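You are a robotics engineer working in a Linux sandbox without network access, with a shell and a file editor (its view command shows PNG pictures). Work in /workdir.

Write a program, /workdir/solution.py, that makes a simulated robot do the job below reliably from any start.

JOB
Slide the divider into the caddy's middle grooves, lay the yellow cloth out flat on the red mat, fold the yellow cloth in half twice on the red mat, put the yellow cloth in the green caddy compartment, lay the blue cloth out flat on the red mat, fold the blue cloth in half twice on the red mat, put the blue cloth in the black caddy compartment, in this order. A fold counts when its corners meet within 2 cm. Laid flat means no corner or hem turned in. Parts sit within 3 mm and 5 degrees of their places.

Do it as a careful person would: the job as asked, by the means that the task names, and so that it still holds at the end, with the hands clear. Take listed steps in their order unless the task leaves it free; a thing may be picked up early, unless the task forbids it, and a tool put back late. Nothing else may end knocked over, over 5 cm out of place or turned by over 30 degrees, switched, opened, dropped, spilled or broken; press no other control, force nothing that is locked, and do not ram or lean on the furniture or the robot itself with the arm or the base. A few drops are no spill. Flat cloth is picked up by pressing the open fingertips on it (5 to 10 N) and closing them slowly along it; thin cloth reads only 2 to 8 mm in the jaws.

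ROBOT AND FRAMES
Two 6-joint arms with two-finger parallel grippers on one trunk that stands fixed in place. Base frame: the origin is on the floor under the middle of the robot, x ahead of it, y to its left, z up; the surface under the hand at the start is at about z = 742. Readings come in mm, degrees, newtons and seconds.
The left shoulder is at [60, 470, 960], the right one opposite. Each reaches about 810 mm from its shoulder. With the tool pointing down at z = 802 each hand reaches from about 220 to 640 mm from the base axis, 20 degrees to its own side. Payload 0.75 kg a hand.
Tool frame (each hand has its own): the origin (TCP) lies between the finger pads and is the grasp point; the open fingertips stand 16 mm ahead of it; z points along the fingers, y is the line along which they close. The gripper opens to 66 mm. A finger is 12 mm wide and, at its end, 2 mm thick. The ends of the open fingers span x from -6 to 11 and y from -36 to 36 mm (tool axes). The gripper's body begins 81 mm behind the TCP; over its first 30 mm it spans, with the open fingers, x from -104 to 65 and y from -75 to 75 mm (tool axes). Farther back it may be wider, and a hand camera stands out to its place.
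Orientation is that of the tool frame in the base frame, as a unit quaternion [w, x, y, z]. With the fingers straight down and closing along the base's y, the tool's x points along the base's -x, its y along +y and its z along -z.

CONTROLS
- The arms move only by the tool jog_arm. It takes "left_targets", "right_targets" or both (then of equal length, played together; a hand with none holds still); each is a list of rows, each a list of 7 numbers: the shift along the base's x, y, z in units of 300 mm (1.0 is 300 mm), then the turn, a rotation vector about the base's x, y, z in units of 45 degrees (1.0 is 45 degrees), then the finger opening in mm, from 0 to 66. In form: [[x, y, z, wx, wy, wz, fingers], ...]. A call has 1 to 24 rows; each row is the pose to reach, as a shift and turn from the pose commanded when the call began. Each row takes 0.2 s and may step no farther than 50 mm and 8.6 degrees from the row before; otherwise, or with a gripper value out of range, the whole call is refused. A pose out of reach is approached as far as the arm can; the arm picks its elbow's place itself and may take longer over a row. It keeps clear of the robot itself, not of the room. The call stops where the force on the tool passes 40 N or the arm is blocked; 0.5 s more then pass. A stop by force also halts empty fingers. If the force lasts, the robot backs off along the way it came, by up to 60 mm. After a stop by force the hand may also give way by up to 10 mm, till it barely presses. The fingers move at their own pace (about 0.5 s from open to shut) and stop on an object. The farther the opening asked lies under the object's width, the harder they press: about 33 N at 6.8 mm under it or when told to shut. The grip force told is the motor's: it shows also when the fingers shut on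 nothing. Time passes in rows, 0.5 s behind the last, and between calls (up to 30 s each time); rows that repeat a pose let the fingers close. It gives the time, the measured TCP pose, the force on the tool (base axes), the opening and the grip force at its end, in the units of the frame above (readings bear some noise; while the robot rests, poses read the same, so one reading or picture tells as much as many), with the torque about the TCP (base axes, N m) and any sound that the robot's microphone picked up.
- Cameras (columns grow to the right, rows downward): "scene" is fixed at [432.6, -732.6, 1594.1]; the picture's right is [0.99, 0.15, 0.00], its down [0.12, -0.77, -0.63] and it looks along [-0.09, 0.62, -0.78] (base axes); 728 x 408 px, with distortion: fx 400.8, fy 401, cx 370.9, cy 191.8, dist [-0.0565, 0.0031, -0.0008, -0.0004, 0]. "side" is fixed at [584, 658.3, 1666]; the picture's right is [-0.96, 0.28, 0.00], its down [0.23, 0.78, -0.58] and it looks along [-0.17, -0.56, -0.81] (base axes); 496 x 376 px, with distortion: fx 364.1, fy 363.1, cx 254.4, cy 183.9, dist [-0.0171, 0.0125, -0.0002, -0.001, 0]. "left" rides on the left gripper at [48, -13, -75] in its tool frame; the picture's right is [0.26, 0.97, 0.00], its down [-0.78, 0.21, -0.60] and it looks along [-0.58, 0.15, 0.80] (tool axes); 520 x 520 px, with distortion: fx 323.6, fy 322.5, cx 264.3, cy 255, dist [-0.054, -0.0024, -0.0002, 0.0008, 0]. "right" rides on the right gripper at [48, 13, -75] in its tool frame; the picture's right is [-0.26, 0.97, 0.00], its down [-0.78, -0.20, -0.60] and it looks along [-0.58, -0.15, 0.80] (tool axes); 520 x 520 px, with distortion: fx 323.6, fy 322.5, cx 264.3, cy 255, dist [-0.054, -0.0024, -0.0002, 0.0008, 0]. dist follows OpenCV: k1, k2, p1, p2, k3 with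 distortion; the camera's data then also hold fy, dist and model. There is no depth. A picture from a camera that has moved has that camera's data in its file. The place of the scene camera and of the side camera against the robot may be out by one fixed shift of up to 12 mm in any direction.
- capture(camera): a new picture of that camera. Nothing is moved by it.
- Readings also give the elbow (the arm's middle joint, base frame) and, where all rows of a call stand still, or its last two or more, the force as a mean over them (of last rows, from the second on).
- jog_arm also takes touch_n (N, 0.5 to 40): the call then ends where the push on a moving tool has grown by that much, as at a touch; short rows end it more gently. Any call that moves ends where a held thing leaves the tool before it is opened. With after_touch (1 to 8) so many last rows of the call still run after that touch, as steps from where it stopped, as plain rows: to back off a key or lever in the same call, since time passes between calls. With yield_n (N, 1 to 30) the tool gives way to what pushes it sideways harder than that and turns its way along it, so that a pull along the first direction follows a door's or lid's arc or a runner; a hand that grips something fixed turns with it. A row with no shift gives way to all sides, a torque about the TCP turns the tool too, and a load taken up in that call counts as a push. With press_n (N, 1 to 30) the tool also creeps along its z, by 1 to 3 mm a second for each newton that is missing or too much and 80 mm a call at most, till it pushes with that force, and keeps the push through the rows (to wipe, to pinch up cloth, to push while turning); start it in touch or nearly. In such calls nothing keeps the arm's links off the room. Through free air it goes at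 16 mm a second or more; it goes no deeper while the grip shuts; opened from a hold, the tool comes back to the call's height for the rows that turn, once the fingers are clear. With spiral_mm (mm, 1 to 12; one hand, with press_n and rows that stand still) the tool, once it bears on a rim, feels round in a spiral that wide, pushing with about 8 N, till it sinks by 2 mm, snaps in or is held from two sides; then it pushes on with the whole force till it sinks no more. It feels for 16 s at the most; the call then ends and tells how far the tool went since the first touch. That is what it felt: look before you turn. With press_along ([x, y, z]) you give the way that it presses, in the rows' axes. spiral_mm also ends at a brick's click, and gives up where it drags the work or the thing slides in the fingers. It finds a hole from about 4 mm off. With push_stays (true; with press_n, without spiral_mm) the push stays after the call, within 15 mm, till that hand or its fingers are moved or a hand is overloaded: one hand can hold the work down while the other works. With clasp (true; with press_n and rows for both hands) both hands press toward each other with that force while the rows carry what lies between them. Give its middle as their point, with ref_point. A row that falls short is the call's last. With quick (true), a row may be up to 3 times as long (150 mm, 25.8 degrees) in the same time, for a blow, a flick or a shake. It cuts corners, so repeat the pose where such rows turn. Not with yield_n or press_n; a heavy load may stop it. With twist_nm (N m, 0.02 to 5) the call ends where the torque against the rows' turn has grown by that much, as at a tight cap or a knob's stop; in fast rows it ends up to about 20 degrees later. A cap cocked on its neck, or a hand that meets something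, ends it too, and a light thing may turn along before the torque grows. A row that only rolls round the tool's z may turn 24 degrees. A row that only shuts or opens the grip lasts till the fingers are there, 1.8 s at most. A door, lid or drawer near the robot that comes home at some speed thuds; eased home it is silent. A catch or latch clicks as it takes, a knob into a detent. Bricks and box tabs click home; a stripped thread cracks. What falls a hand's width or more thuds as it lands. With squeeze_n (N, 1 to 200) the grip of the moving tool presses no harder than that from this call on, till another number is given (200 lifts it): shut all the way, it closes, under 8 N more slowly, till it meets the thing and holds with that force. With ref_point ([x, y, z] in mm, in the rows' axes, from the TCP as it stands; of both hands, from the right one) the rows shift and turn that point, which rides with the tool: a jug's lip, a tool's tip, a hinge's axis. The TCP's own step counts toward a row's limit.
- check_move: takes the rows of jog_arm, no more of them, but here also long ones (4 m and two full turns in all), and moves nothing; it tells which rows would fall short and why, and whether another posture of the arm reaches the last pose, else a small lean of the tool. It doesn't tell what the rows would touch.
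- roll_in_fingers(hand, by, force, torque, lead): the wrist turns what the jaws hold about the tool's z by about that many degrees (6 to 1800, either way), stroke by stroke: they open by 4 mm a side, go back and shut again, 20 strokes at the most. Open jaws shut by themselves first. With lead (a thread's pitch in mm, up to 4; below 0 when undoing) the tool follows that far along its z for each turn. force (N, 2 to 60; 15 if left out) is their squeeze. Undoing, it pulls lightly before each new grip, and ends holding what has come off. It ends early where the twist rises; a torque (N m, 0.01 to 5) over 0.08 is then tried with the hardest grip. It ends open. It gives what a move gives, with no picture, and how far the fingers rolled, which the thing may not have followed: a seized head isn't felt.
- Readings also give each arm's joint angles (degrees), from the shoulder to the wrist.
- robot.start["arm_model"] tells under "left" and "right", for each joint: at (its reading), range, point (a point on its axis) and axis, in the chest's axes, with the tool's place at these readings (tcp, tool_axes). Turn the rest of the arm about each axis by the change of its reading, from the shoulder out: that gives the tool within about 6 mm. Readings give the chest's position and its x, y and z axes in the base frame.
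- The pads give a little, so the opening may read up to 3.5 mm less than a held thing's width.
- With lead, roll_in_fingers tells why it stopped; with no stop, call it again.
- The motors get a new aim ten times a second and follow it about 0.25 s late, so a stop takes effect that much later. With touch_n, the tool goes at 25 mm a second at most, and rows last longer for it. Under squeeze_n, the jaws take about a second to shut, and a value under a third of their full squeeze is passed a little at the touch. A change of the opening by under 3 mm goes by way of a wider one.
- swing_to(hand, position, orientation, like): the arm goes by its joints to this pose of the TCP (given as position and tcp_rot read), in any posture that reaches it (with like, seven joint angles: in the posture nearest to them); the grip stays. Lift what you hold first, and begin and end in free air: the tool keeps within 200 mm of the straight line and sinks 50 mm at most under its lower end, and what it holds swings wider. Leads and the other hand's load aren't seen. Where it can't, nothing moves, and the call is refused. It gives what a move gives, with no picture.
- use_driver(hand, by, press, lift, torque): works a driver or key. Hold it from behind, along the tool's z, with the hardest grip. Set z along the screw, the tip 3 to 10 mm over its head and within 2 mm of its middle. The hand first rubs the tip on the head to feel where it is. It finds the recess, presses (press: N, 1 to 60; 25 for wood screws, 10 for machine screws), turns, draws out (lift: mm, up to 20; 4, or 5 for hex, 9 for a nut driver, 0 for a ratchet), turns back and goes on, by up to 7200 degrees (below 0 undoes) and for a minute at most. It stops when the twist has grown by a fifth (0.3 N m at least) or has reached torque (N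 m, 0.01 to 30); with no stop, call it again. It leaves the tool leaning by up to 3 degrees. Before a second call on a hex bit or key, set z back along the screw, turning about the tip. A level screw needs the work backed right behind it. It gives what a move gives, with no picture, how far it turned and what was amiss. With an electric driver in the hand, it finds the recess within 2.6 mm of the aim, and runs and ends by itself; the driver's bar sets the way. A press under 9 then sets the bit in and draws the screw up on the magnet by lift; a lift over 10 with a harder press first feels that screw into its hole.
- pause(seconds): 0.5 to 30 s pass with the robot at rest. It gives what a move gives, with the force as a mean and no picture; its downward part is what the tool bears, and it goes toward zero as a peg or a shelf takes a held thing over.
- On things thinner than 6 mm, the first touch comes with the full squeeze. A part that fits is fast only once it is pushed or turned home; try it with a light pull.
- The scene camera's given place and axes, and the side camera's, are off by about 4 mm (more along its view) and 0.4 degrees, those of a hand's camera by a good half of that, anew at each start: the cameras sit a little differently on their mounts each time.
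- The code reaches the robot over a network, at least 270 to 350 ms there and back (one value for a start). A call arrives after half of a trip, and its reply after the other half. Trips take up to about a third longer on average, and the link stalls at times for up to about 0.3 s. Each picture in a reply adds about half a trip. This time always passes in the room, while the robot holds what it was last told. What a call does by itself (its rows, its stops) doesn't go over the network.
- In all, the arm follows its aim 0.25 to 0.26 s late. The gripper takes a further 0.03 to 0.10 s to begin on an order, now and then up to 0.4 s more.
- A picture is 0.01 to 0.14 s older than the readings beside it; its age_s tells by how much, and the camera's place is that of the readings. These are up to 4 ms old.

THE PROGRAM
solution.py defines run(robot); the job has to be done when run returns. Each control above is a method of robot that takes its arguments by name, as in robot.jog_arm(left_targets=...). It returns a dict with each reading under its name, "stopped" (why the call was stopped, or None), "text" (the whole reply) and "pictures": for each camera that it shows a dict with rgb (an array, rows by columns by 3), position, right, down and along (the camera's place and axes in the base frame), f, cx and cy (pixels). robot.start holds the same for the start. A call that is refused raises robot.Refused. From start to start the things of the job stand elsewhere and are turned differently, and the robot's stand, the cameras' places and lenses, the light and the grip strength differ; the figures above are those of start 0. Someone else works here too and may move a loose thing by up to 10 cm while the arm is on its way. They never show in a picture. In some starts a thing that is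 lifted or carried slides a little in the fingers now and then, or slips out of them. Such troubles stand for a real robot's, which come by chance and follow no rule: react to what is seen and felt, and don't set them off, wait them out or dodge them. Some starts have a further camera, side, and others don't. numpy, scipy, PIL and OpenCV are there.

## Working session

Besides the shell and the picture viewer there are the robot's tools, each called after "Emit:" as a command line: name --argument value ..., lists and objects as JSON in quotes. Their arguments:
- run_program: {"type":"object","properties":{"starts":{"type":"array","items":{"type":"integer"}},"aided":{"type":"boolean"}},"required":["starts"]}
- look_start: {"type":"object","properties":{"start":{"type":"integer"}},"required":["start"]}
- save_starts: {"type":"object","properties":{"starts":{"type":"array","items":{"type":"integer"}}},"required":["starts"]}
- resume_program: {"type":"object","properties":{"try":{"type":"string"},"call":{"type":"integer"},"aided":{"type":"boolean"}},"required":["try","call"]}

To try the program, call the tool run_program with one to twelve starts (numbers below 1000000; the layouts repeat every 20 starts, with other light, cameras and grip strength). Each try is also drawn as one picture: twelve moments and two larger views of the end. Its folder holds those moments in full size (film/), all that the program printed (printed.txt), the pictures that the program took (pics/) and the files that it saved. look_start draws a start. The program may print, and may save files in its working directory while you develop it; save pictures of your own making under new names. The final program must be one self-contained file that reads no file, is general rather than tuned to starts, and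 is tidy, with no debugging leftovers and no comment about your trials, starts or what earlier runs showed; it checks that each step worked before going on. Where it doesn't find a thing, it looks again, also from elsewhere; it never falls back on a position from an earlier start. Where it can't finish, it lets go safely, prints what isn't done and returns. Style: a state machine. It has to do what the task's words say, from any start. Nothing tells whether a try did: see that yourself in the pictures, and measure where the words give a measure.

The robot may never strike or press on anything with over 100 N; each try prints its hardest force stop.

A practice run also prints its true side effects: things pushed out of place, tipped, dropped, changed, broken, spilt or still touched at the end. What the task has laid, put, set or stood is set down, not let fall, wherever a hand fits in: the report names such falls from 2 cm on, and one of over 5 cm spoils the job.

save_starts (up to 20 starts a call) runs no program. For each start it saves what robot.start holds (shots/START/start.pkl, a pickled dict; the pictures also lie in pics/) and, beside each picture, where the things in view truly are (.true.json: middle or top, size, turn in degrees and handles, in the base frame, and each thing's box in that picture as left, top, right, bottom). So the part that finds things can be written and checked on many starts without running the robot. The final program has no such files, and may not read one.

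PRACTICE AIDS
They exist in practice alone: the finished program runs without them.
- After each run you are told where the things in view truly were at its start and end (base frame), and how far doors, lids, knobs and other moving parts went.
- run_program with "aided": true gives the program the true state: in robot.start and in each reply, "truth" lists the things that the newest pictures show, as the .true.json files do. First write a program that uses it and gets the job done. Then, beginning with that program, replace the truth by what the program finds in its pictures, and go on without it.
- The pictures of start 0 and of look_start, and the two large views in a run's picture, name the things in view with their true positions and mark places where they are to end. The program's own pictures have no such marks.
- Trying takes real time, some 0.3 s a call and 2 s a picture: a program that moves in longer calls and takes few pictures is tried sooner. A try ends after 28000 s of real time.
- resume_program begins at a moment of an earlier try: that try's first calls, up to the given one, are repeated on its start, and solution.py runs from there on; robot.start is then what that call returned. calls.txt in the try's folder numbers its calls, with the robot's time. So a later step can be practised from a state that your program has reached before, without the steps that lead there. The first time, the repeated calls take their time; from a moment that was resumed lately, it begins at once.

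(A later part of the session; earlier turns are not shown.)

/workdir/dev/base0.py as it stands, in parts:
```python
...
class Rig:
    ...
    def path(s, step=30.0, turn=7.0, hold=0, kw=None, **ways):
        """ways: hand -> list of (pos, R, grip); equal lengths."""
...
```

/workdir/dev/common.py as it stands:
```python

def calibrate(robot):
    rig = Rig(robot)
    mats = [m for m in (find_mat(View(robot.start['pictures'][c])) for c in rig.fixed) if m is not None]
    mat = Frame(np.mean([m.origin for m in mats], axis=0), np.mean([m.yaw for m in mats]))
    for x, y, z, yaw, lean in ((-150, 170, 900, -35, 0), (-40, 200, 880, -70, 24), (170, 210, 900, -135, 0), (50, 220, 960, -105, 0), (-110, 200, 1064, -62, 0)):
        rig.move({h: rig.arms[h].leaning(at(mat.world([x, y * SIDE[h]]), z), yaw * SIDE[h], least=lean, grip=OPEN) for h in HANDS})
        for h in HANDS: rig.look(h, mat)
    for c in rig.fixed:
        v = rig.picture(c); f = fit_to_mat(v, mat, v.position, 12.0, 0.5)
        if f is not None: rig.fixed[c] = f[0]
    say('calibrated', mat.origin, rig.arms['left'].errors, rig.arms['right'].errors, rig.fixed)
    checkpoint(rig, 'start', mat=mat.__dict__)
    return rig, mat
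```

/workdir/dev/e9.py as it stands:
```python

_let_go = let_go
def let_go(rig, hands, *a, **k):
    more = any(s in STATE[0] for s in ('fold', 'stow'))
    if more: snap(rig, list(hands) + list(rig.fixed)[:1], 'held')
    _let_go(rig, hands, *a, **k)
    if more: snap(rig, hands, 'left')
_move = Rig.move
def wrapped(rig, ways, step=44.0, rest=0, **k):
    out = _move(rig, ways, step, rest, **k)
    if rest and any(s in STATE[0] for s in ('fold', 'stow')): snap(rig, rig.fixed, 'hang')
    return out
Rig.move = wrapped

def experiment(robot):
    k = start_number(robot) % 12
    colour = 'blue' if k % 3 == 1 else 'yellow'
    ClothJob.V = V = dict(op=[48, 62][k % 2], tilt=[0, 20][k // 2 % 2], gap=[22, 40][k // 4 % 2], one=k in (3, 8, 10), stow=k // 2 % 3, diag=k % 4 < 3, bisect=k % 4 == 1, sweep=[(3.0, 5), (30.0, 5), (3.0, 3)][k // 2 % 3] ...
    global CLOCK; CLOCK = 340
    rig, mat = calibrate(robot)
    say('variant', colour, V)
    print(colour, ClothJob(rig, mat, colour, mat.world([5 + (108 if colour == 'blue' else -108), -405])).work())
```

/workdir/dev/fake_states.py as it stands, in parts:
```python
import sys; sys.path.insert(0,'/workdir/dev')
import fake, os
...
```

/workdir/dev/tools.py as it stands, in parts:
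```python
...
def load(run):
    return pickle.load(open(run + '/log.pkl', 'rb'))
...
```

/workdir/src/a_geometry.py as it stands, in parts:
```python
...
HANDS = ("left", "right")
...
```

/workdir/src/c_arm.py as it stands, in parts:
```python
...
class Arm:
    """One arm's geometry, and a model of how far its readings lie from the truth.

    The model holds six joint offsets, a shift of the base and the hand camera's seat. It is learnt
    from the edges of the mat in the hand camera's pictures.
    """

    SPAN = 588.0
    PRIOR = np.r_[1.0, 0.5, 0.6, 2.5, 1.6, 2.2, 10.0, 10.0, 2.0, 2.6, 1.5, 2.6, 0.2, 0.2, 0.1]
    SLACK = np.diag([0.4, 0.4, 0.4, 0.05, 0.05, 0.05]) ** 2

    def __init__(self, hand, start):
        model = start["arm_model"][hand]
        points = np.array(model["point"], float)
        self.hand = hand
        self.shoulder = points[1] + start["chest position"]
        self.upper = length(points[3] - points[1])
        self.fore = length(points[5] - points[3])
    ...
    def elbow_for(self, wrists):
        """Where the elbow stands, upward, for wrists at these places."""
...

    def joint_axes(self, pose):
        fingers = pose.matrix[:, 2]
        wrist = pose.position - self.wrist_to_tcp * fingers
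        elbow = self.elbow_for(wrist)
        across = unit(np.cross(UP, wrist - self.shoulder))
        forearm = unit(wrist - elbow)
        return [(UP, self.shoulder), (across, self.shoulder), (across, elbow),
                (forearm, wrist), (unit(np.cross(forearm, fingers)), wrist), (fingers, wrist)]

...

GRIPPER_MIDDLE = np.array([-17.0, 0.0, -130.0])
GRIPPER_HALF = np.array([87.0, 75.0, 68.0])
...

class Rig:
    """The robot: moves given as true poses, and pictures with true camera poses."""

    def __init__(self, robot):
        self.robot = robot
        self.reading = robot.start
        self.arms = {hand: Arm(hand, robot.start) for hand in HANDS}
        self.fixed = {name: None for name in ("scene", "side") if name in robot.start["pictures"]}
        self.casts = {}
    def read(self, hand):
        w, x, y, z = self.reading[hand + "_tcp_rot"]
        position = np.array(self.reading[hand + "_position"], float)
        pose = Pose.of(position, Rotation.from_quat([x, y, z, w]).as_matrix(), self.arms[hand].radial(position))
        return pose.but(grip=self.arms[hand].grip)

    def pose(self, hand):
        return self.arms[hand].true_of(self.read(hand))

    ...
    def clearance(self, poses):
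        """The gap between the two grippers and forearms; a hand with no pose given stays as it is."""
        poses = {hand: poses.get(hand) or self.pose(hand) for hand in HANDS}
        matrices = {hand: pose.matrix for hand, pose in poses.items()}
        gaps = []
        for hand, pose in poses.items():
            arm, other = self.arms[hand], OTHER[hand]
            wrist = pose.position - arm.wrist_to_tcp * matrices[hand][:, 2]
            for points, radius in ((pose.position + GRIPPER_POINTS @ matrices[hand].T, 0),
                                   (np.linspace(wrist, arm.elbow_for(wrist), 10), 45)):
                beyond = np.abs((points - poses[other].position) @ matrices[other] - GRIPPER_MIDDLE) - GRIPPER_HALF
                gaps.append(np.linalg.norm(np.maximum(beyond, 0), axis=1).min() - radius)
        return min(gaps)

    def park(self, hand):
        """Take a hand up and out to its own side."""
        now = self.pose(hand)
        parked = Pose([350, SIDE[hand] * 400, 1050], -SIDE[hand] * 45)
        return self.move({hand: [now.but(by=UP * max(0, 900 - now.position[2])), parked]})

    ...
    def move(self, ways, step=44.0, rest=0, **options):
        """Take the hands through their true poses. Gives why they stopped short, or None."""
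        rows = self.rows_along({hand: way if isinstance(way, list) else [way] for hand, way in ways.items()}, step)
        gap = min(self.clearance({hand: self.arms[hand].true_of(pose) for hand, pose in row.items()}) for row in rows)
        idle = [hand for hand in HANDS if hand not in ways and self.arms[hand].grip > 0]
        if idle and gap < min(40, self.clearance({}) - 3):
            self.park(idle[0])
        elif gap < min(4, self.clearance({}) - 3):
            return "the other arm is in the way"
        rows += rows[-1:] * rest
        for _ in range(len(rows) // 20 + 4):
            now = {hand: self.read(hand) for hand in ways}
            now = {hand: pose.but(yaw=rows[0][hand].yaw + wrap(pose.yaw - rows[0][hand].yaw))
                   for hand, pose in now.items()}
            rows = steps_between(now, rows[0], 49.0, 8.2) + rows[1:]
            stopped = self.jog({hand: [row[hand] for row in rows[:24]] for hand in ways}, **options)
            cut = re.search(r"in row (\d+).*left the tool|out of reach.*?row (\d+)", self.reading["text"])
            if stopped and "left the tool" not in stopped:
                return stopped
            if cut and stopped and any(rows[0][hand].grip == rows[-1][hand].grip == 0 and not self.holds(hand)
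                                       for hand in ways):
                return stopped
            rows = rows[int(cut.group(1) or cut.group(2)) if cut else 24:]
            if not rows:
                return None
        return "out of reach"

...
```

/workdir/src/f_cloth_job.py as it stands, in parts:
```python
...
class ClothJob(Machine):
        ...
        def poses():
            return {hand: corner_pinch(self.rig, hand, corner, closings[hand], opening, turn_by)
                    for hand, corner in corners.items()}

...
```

View /workdir/pics/o.png

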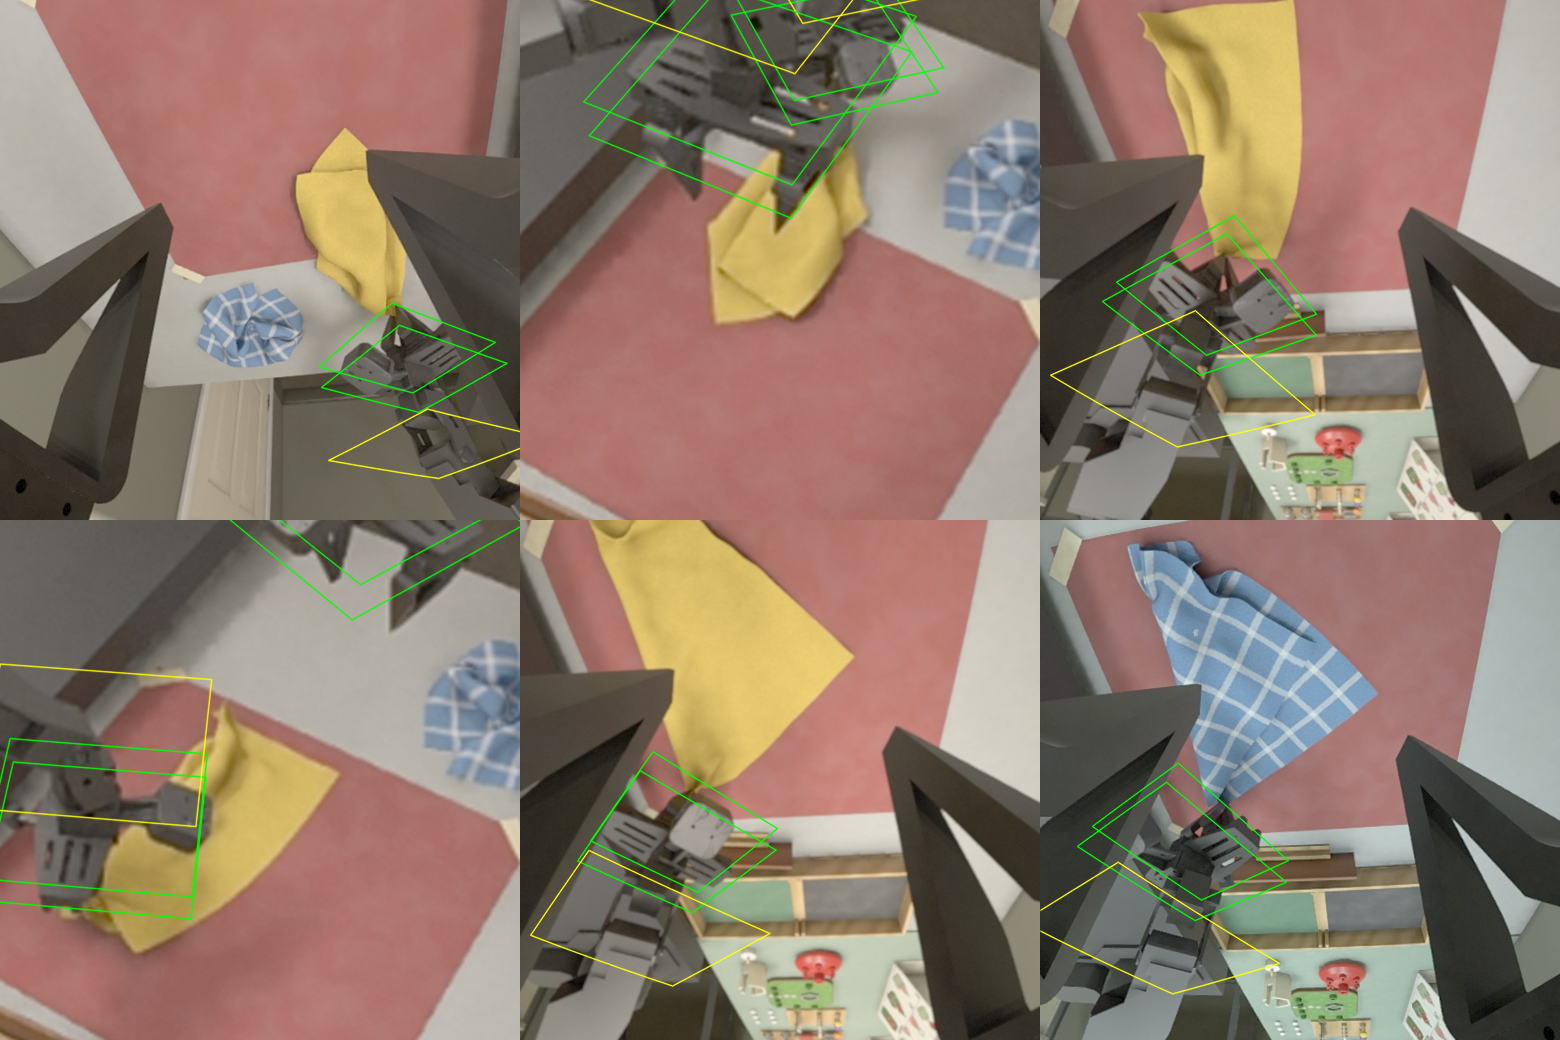

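```bash
cd /workdir; python3 - <<'EOF'
s=open('src/c_arm.py').read()
a=s.index("GRIPPER_MIDDLE = "); b=s.index("class Rig:")
s=s[:a]+s[b:]
s=s.replace('''    SLACK = np.diag''','''    BALLS = np.array([[0, 50, -98, 33], [0, -50, -98, 33], [-80, 0, -85, 33], [-40, 0, -110, 25], [45, 0, -88, 27],
                      [0, 0, -105, 40], [0, 0, -150, 42], [0, 25, -50, 25], [0, -25, -50, 25], [0, 0, -5, 30]])
    SLACK = np.diag''')
s=s.replace('''    def joint_axes(self''','''    def bulk(self, pose):
        """Middles and radii of balls that fill the gripper and the forearm."""
        matrix = pose.matrix
        wrist = pose.position - self.wrist_to_tcp * matrix[:, 2]
        forearm = np.linspace(wrist, self.elbow_for(wrist), 7)
        return np.vstack([pose.position + self.BALLS[:, :3] @ matrix.T, forearm]), np.r_[self.BALLS[:, 3], [48] * 7]

    def joint_axes(self''')
a=s.index("        poses = {hand: poses.get(hand) or"); b=s.index("    def park")
s=s[:a]+'''        (left, left_radii), (right, right_radii) = (self.arms[hand].bulk(poses.get(hand) or self.pose(hand))
                                                    for hand in HANDS)
        return float((np.linalg.norm(left[:, None] - right, axis=2) - left_radii[:, None] - right_radii).min())

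'''+s[b:]
s=s.replace("elif gap < min(4,","elif gap < min(0,")
open('src/c_arm.py','w').write(s)
EOF
python3 - <<'EOF'
import sys; sys.path.insert(0,'/workdir/dev')
from lib import *
for k in range(12):
    run='/workdir/runs/010_start%d'%k
    st=pickle.load(open('/workdir/shots/%d/start.pkl'%k,'rb'))
    class R: start=st
    rig=Rig(R); cp=pickle.load(open(run+'/cp_start.pkl','rb'))
    for h in HANDS: rig.arms[h].__dict__.update(cp['arms'][h])
    mins=[]
    for n,kw,r in load(run):
        if n!='cap':
            rig.reading=r; c=rig.clearance({})
            if c<12 or r['stopped']: mins.append('%d:%s:%d%s'%(r['n'],r['tag'][2:].replace('take_','')[:12],round(c),'!' if r['stopped'] else ''))
    print(k,*mins)
EOF
bash dev/build.sh dev/common.py dev/e9.py; G="Error|park|MOVE" python3 dev/fake_states.py 2 1 3 | cut -c1-220
```

```text
0 32:draw_out1 :-7 70:draw_out2 :-32 71:draw_out2 :-34! 72:draw_out2 st:204! 86:draw_out3 :-7 122:draw_out4 :-13 144:neighbour3 t:8 145:neighbour3 t:7 146:neighbour3 t:4 147:neighbour3 t:4 148:neighbour3 l:-3 159:draw_out5 :-7
1 32:draw_out1 :8 171:draw_out4 :-11
2 92:neighbour2 t:3 93:neighbour2 t:2 94:neighbour2 t:-6 95:neighbour2 t:-8 96:neighbour2 l:-3 110:draw_out3 :2
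3 69:draw_out2 :8 158:draw_out3 :7 208:tail4 lay:7 255:neighbour5 t:5 256:neighbour5 t:1 257:neighbour5 t:1 258:neighbour5 t:2 259:neighbour5 l:-9
4 73:draw_out2 :-15 94:neighbour2 t:8 95:neighbour2 t:8 96:neighbour2 t:8 97:neighbour2 l:2 108:draw_out3 :-24 201:draw_out4 :-7
5 94:neighbour2 t:12! 257:neighbour5 l:2
6
7 124:draw_out2 :0 146:neighbour2 t:-10 147:neighbour2 t:-10 148:neighbour2 t:-8 149:neighbour2 t:4 172:draw_out3 :10 198:neighbour4 l:9
8 196:smooth4 take:0 199:smooth4 take:0 200:smooth4 take:1 201:smooth4 take:1 205:smooth4 take:2 211:smooth5 take:4 214:smooth5 take:3 215:smooth5 take:3 216:smooth5 take:4 220:smooth5 take:6 252:neighbour4 t:10 253:neighbour4 t:6 254:neighbour4 t:0 255:neighbour4 t:0 256:neighbour4 l:-4
9
10 122:draw_out2 :12 157:draw_out3 :-2 178:neighbour3 t:-1 179:neighbour3 t:6 180:neighbour3 t:5 181:neighbour3 t:6 188:neighbour4 t:-2 189:neighbour4 t:0 190:neighbour4 t:4 216:draw_out4 :10
11 32:draw_out1 :-9 69:draw_out2 :-49! 82:draw_out3 :-11! 95:draw_out4 :-9!
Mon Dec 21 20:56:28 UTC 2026
#33 y:draw_out1 park t=31.4 n13   | r tip[ 348.2 -401.8 1034. ] aim[ 348.2 -401.8 1034. ] yaw45 lean[-0. -0.] F[ 0.  0. -1.] o66.0 g30
#33 b:draw_out1 park t=31.6 n13   | r tip[ 348.2 -402.  1033.9] aim[ 348.2 -402.  1033.9] yaw45 lean[-0.  0.] F[-0.  1.  1.] o66.0 g30
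#33 y:draw_out1 park t=31.6 n13   | r tip[ 348.2 -401.8 1034. ] aim[ 348.2 -401.8 1034. ] yaw45 lean[ 0. -0.] F[-0. -0. -0.] o66.0 g30
yellow True

blue True

yellow True
```

```bash
cd /workdir && ls src dev runs | head -100 && wc -l src/*.py dev/*.py solution.py
```

```text
dev:
an1.py
an2.py
an3.py
an4.py
an5.py
base0.py
build.sh
cal.pkl
charts.py
cloth1.py
cloth2.py
common.py
e1.py
e2.py
e3.py
e4.py
e5.py
e6.py
e7.py
e8.py
e9.py
fake.py
fake_states.py
finger_left.npy
finger_right.npy
flow.py
fold1.py
hook.py
lib.py
lock
show.py
src_v1
tools.py

runs:
002_start0
003_start0
004_start0
004_start11
004_start19
004_start4
005_start0
005_start1
005_start11
005_start13
005_start2
005_start3
005_start4
005_start5
005_start6
005_start7
005_start8
005_start9
006_start0
006_start1
006_start10
006_start11
006_start2
006_start3
006_start4
006_start5
006_start6
006_start7
006_start8
006_start9
007_start0
007_start1
007_start10
007_start11
007_start2
007_start3
007_start4
007_start5
007_start6
007_start7
007_start8
007_start9
008_start0
008_start1
008_start10
008_start11
008_start2
008_start3
008_start4
008_start5
008_start6
008_start7
008_start8
008_start9
009_start6
010_start0
010_start1
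010_start10
010_start11
010_start2
010_start3
010_start4
010_start5
010_start6
    83 src/a_geometry.py
   200 src/b_view.py
   288 src/c_arm.py
   140 src/d_cloth_sight.py
   135 src/e_handling.py
   330 src/f_cloth_job.py
    19 dev/an1.py
    35 dev/an2.py
    32 dev/an3.py
    18 dev/an4.py
    25 dev/an5.py
    84 dev/base0.py
    30 dev/charts.py
    99 dev/cloth1.py
   113 dev/cloth2.py
    14 dev/common.py
    18 dev/e1.py
    24 dev/e2.py
    24 dev/e3.py
    25 dev/e4.py
    33 dev/e5.py
    55 dev/e6.py
    60 dev/e7.py
    36 dev/e8.py
    22 dev/e9.py
    37 dev/fake.py
    15 dev/fake_states.py
    12 dev/flow.py
    89 dev/fold1.py
    85 dev/hook.py
    34 dev/lib.py
    19 dev/show.py
    54 dev/tools.py
  1297 solution.py
  3584 total
```

```bash
cd /workdir && cat src/a_geometry.py src/b_view.py
```

```text
import math
import re

import cv2
import numpy as np
from scipy import ndimage, optimize
from scipy.spatial.transform import Rotation

HANDS = ("left", "right")
SIDE = {"left": 1.0, "right": -1.0}
OTHER = {"left": "right", "right": "left"}
UP = np.array([0.0, 0.0, 1.0])

TABLE_Z = 740.0
MAT_Z = 742.0
MAT_HALF = np.array([210.0, 200.0])
FINGERTIP = np.array([2.5, 0.0, 16.0])
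OPEN = 66.0


# ---------------------------------------------------------------- geometry

def unit(v):
    v = np.asarray(v, float)
    return v / (np.linalg.norm(v) + 1e-12)


def length(v):
    return float(np.linalg.norm(v))


def wrap(degrees, period=360.0):
    return (degrees + period / 2) % period - period / 2


def heading(v):
    return math.degrees(math.atan2(v[1], v[0]))


def toward(degrees):
    return np.array([math.cos(math.radians(degrees)), math.sin(math.radians(degrees))])


def left_of(v):
    return np.array([-v[1], v[0]])


def at(xy, z):
    return np.array([xy[0], xy[1], z], float)


def turn(vector):
    """Rotation matrix of a rotation vector in degrees."""
    return cv2.Rodrigues(np.radians(np.asarray(vector, float)))[0]


def turn_vector(matrix):
    return np.degrees(cv2.Rodrigues(np.ascontiguousarray(matrix))[0].ravel())


def tool(yaw=0.0, lean=0.0, lean_to=None):
    """Fingers down, the camera looking toward yaw, the fingertips leaning toward lean_to."""
    way = toward(yaw if lean_to is None else lean_to)
    return turn([lean * way[1], -lean * way[0], 0]) @ turn([0, 0, yaw]) @ np.diag([-1.0, 1.0, -1.0])


class Frame:
    """A place and a heading on the table."""

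    def __init__(self, origin, yaw):
        self.origin = np.array(origin[:2], float)
        self.yaw = float(yaw)
        self.axes = np.array([toward(yaw), toward(yaw + 90)])

    def world(self, local):
        return self.origin + np.asarray(local, float) @ self.axes

    def local(self, world):
        return (np.asarray(world, float)[..., :2] - self.origin) @ self.axes.T

    def points(self, local):
        local = np.atleast_2d(np.asarray(local, float))
        return np.c_[self.world(local[:, :2]), local[:, 2]]


# ---------------------------------------------------------------- pictures

def disc(radius):
    return cv2.getStructuringElement(cv2.MORPH_ELLIPSE, (2 * radius + 1, 2 * radius + 1))


def morph(mask, operation, radius):
    return cv2.morphologyEx(mask.astype(np.uint8), operation, disc(radius)) > 0


def largest_part(mask):
    labels, count = ndimage.label(mask)
    return labels == 1 + np.bincount(labels.ravel())[1:].argmax() if count else mask


class Colours:
    """Log ratios of red and of blue to green, and the brightness."""

    def __init__(self, red, blue, bright):
        self.red, self.blue, self.bright = red, blue, bright

    def is_mat(self):
        return (self.red > 0.42) & (self.blue > -0.26) & (self.blue < 0.2) & (self.bright > 38)

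    def is_table(self):
        return (np.abs(self.red) < 0.16) & (np.abs(self.blue) < 0.14) & (self.bright > 72)

    def is_yellow(self):
        return (self.blue < -0.8) & (self.red < 0.55) & (self.red > 0.05) & (self.bright > 35)

    def is_blue(self):
        return (self.blue > 0.13) & (self.red < -0.08) & (self.bright > 34)


class View(Colours):
    """A picture, its camera's pose, and its colours freed of the camera's cast."""

    MAT_TINT = np.array([0.70, -0.04])

    def __init__(self, picture, cast=None):
        self.rgb = np.asarray(picture["rgb"]).astype(np.float32)
        self.height, self.width = self.rgb.shape[:2]
        self.position = np.array(picture["position"], float)
        axes = np.array([picture["right"], picture["down"], picture["along"]], float)
        self.axes = Rotation.from_matrix(axes).as_matrix()
        self.focal = np.array([picture["f"], picture.get("fy", picture["f"])], float)
        self.centre = np.array([picture["cx"], picture["cy"]], float)
        self.dist = np.array(picture.get("dist", np.zeros(5)), float)
        smooth = cv2.GaussianBlur(self.rgb, (0, 0), 0.8) + 2.0
        tint = np.log(smooth[..., [0, 2]] / smooth[..., [1]])
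        mat = (tint[..., 0] > 0.48) & (np.abs(tint[..., 1] + 0.12) < 0.22) & (smooth[..., 0] > 60)
        if mat.sum() > 3000:
            cast = np.median(tint[mat], axis=0) - self.MAT_TINT
        self.cast = np.array([0.03, -0.08]) if cast is None else cast
        super().__init__(tint[..., 0] - self.cast[0], tint[..., 1] - self.cast[1], smooth.max(axis=2))

    def project(self, points):
        local = (np.atleast_2d(points) - self.position) @ self.axes.T
        depth = np.maximum(local[:, 2], 1.0)
        x, y = local[:, 0] / depth, local[:, 1] / depth
        k1, k2, p1, p2, k3 = self.dist
        r2 = np.minimum(x * x + y * y, 3.0)
        radial = 1 + r2 * (k1 + r2 * (k2 + r2 * k3))
        u = x * radial + 2 * p1 * x * y + p2 * (r2 + 2 * x * x)
        v = y * radial + p1 * (r2 + 2 * y * y) + 2 * p2 * x * y
        pixels = np.c_[u, v] * self.focal + self.centre
        pixels[(local[:, 2] < 1.0) | (r2 >= 3.0)] = -1e4
        return pixels

    def local_rays(self, pixels):
        matrix = np.array([[self.focal[0], 0, self.centre[0]], [0, self.focal[1], self.centre[1]], [0, 0, 1]])
        flat = cv2.undistortPoints(np.asarray(pixels, float).reshape(-1, 1, 2), matrix, self.dist).reshape(-1, 2)
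        return np.c_[flat, np.ones(len(flat))]

    def on_plane(self, pixels, z):
        rays = self.local_rays(pixels) @ self.axes
        reach = (z - self.position[2]) / np.minimum(rays[:, 2], -1e-3)
        return self.position[:2] + rays[:, :2] * reach[:, None]

    def inside(self, pixels, margin=0):
        return ((pixels >= margin) & (pixels <= [self.width - 1 - margin, self.height - 1 - margin])).all(axis=-1)

    def sample(self, image, pixels):
        pixels = np.asarray(pixels, float)
        return ndimage.map_coordinates(image, [pixels[..., 1], pixels[..., 0]], order=1, mode="nearest")

    def correct(self, shift, turned, pivot):
        """Move the camera with a rigid motion about a pivot."""
        self.position = pivot + shift + turned @ (self.position - pivot)
        self.axes = self.axes @ turned.T

    def colours_at(self, points):
        """The colours seen at a grid of points, black where they lie outside the picture."""
        pixels = self.project(points.reshape(-1, 3)).astype(np.float32).reshape(*points.shape[:2], 2)
        return Colours(*(cv2.remap(layer.astype(np.float32), pixels, None, cv2.INTER_LINEAR)
                         for layer in (self.red, self.blue, self.bright * self.lit)))

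    @property
    def lit(self):
        return np.pad(np.ones((self.height - 6, self.width - 6), np.float32), 3)

    def sharpness_at(self, points):
        """Pixels to the square millimetre of a level surface."""
        way = points - self.position
        distance = np.linalg.norm(way, axis=-1)
        return (self.focal[0] / distance) ** 2 * np.abs(way[..., 2]) / distance


def mat_border(view):
    """Pixels, to a fraction, where the mat ends and the bare table begins."""
    mask = cv2.morphologyEx(view.is_mat().astype(np.uint8), cv2.MORPH_OPEN, np.ones((3, 3), np.uint8))
    outlines, _ = cv2.findContours(mask, cv2.RETR_LIST, cv2.CHAIN_APPROX_NONE)
    outlines = [o[::2, 0] for o in outlines if len(o) > 40]
    if not outlines:
        return np.zeros((0, 2))
    pixels = np.vstack(outlines).astype(float)
    pixels = pixels[view.inside(pixels, 7)]
    soft = cv2.GaussianBlur(mask.astype(np.float32), (0, 0), 2.5)
    outward = -np.c_[view.sample(cv2.Sobel(soft, cv2.CV_32F, 1, 0), pixels),
                     view.sample(cv2.Sobel(soft, cv2.CV_32F, 0, 1), pixels)]
    outward /= np.linalg.norm(outward, axis=1, keepdims=True) + 1e-9
    table = view.is_table().astype(np.float32)
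    keep = (view.sample(table, pixels + 4 * outward) > 0.9) & (view.sample(table, pixels + 6 * outward) > 0.9)
    pixels, outward = pixels[keep], outward[keep]
    steps = np.arange(-3.5, 4.6, 0.5)
    green = view.sample(view.rgb[..., 1], pixels[:, None] + steps[None, :, None] * outward[:, None])
    inner, outer = green[:, :2].mean(axis=1, keepdims=True), green[:, -2:].mean(axis=1, keepdims=True)
    share = np.clip((green - inner) / np.maximum(outer - inner, 10), 0, 1)
    offset = steps[-1] + 0.25 - 0.5 * share.sum(axis=1)
    return pixels + offset[:, None] * outward


def mat_misfit(mat, position, rays):
    """Angles in degrees by which rays miss the nearest edge of the mat, and the edges' numbers."""
    camera = mat.local(position)
    misses, gaps = [], []
    for axis, sign in ((0, 1), (0, -1), (1, 1), (1, -1)):
        z = TABLE_Z if sign * camera[axis] > MAT_HALF[axis] else MAT_Z
        point = at(mat.origin + sign * MAT_HALF[axis] * mat.axes[axis], z)
        normal = unit(np.cross(at(mat.axes[1 - axis], 0), point - position))
        spot = mat.local(position + rays * ((z - position[2]) / np.minimum(rays[:, 2], -1e-3))[:, None])
        misses.append(np.degrees(rays @ normal))
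        gaps.append(np.hypot(spot[:, axis] - sign * MAT_HALF[axis],
                             np.maximum(np.abs(spot[:, 1 - axis]) - MAT_HALF[1 - axis], 0)))
    edge = np.argmin(gaps, axis=0)
    return np.array(misses)[edge, np.arange(len(rays))], edge


def fit_to_mat(view, mat, pivot, shift_sd, turn_sd):
    """The rigid motion that lays a camera's sight of the mat's edges onto the mat, with its covariance."""
    pixels = mat_border(view)
    if len(pixels) < 25:
        return None
    rays = view.local_rays(pixels) @ view.axes
    rays /= np.linalg.norm(rays, axis=1, keepdims=True)
    prior = 1 / np.r_[np.broadcast_to(shift_sd, 3), np.broadcast_to(turn_sd, 3)]

    def misses(x):
        turned = turn(x[3:])
        return mat_misfit(mat, pivot + x[:3] + turned @ (view.position - pivot), rays @ turned.T)[0]

    x = np.zeros(6)
    for scale in (4.0, 2.0, 1.0, 0.5, 0.25, 0.15, 0.15):
        miss = misses(x)
        weight = 1 / (1 + (miss / scale) ** 2) / max(scale, 0.3)
        slope = np.column_stack([(misses(x + 1e-3 * step) - miss) / 1e-3 for step in np.eye(6)])
        slope[np.abs(slope).max(axis=1) > 5] = 0
        slope *= weight[:, None]
        information = slope.T @ slope + np.diag(prior ** 2)
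        x -= np.linalg.solve(information, slope.T @ (miss * weight) + prior ** 2 * x)
    if np.mean(np.abs(misses(x)) < 0.3) < 0.5:
        return None
    return x, np.linalg.inv(information)


def find_mat(view):
    """The mat's middle and heading from a fixed camera's picture, or None."""
    labels, count = ndimage.label(ndimage.binary_opening(view.is_mat(), iterations=2))
    rows, columns = np.nonzero(labels)
    if len(rows) < 500:
        return None
    spots = view.on_plane(np.c_[columns, rows], MAT_Z)
    within_reach = (np.abs(spots - [450, 0]) < [400, 450]).all(axis=1)
    if within_reach.sum() < 500:
        return None
    largest = np.bincount(labels[rows, columns][within_reach]).argmax()
    spots = spots[labels[rows, columns] == largest]
    rays = view.local_rays(mat_border(view)) @ view.axes
    rays /= np.linalg.norm(rays, axis=1, keepdims=True)
    box = cv2.minAreaRect(spots.astype(np.float32))
    x = np.array([*box[0], wrap(box[2], 90)])
    for scale in (1.5, 0.4):
        x = optimize.least_squares(lambda x: mat_misfit(Frame(x[:2], x[2]), view.position, rays)[0], x,
                                   loss="cauchy", f_scale=scale, x_scale=[3, 3, 1]).x
    mat = Frame(x[:2], x[2])
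    miss, edge = mat_misfit(mat, view.position, rays)
    seen = np.bincount(edge[np.abs(miss) < 0.4], minlength=4) >= 8
    return mat if seen.sum() >= 3 else None
```

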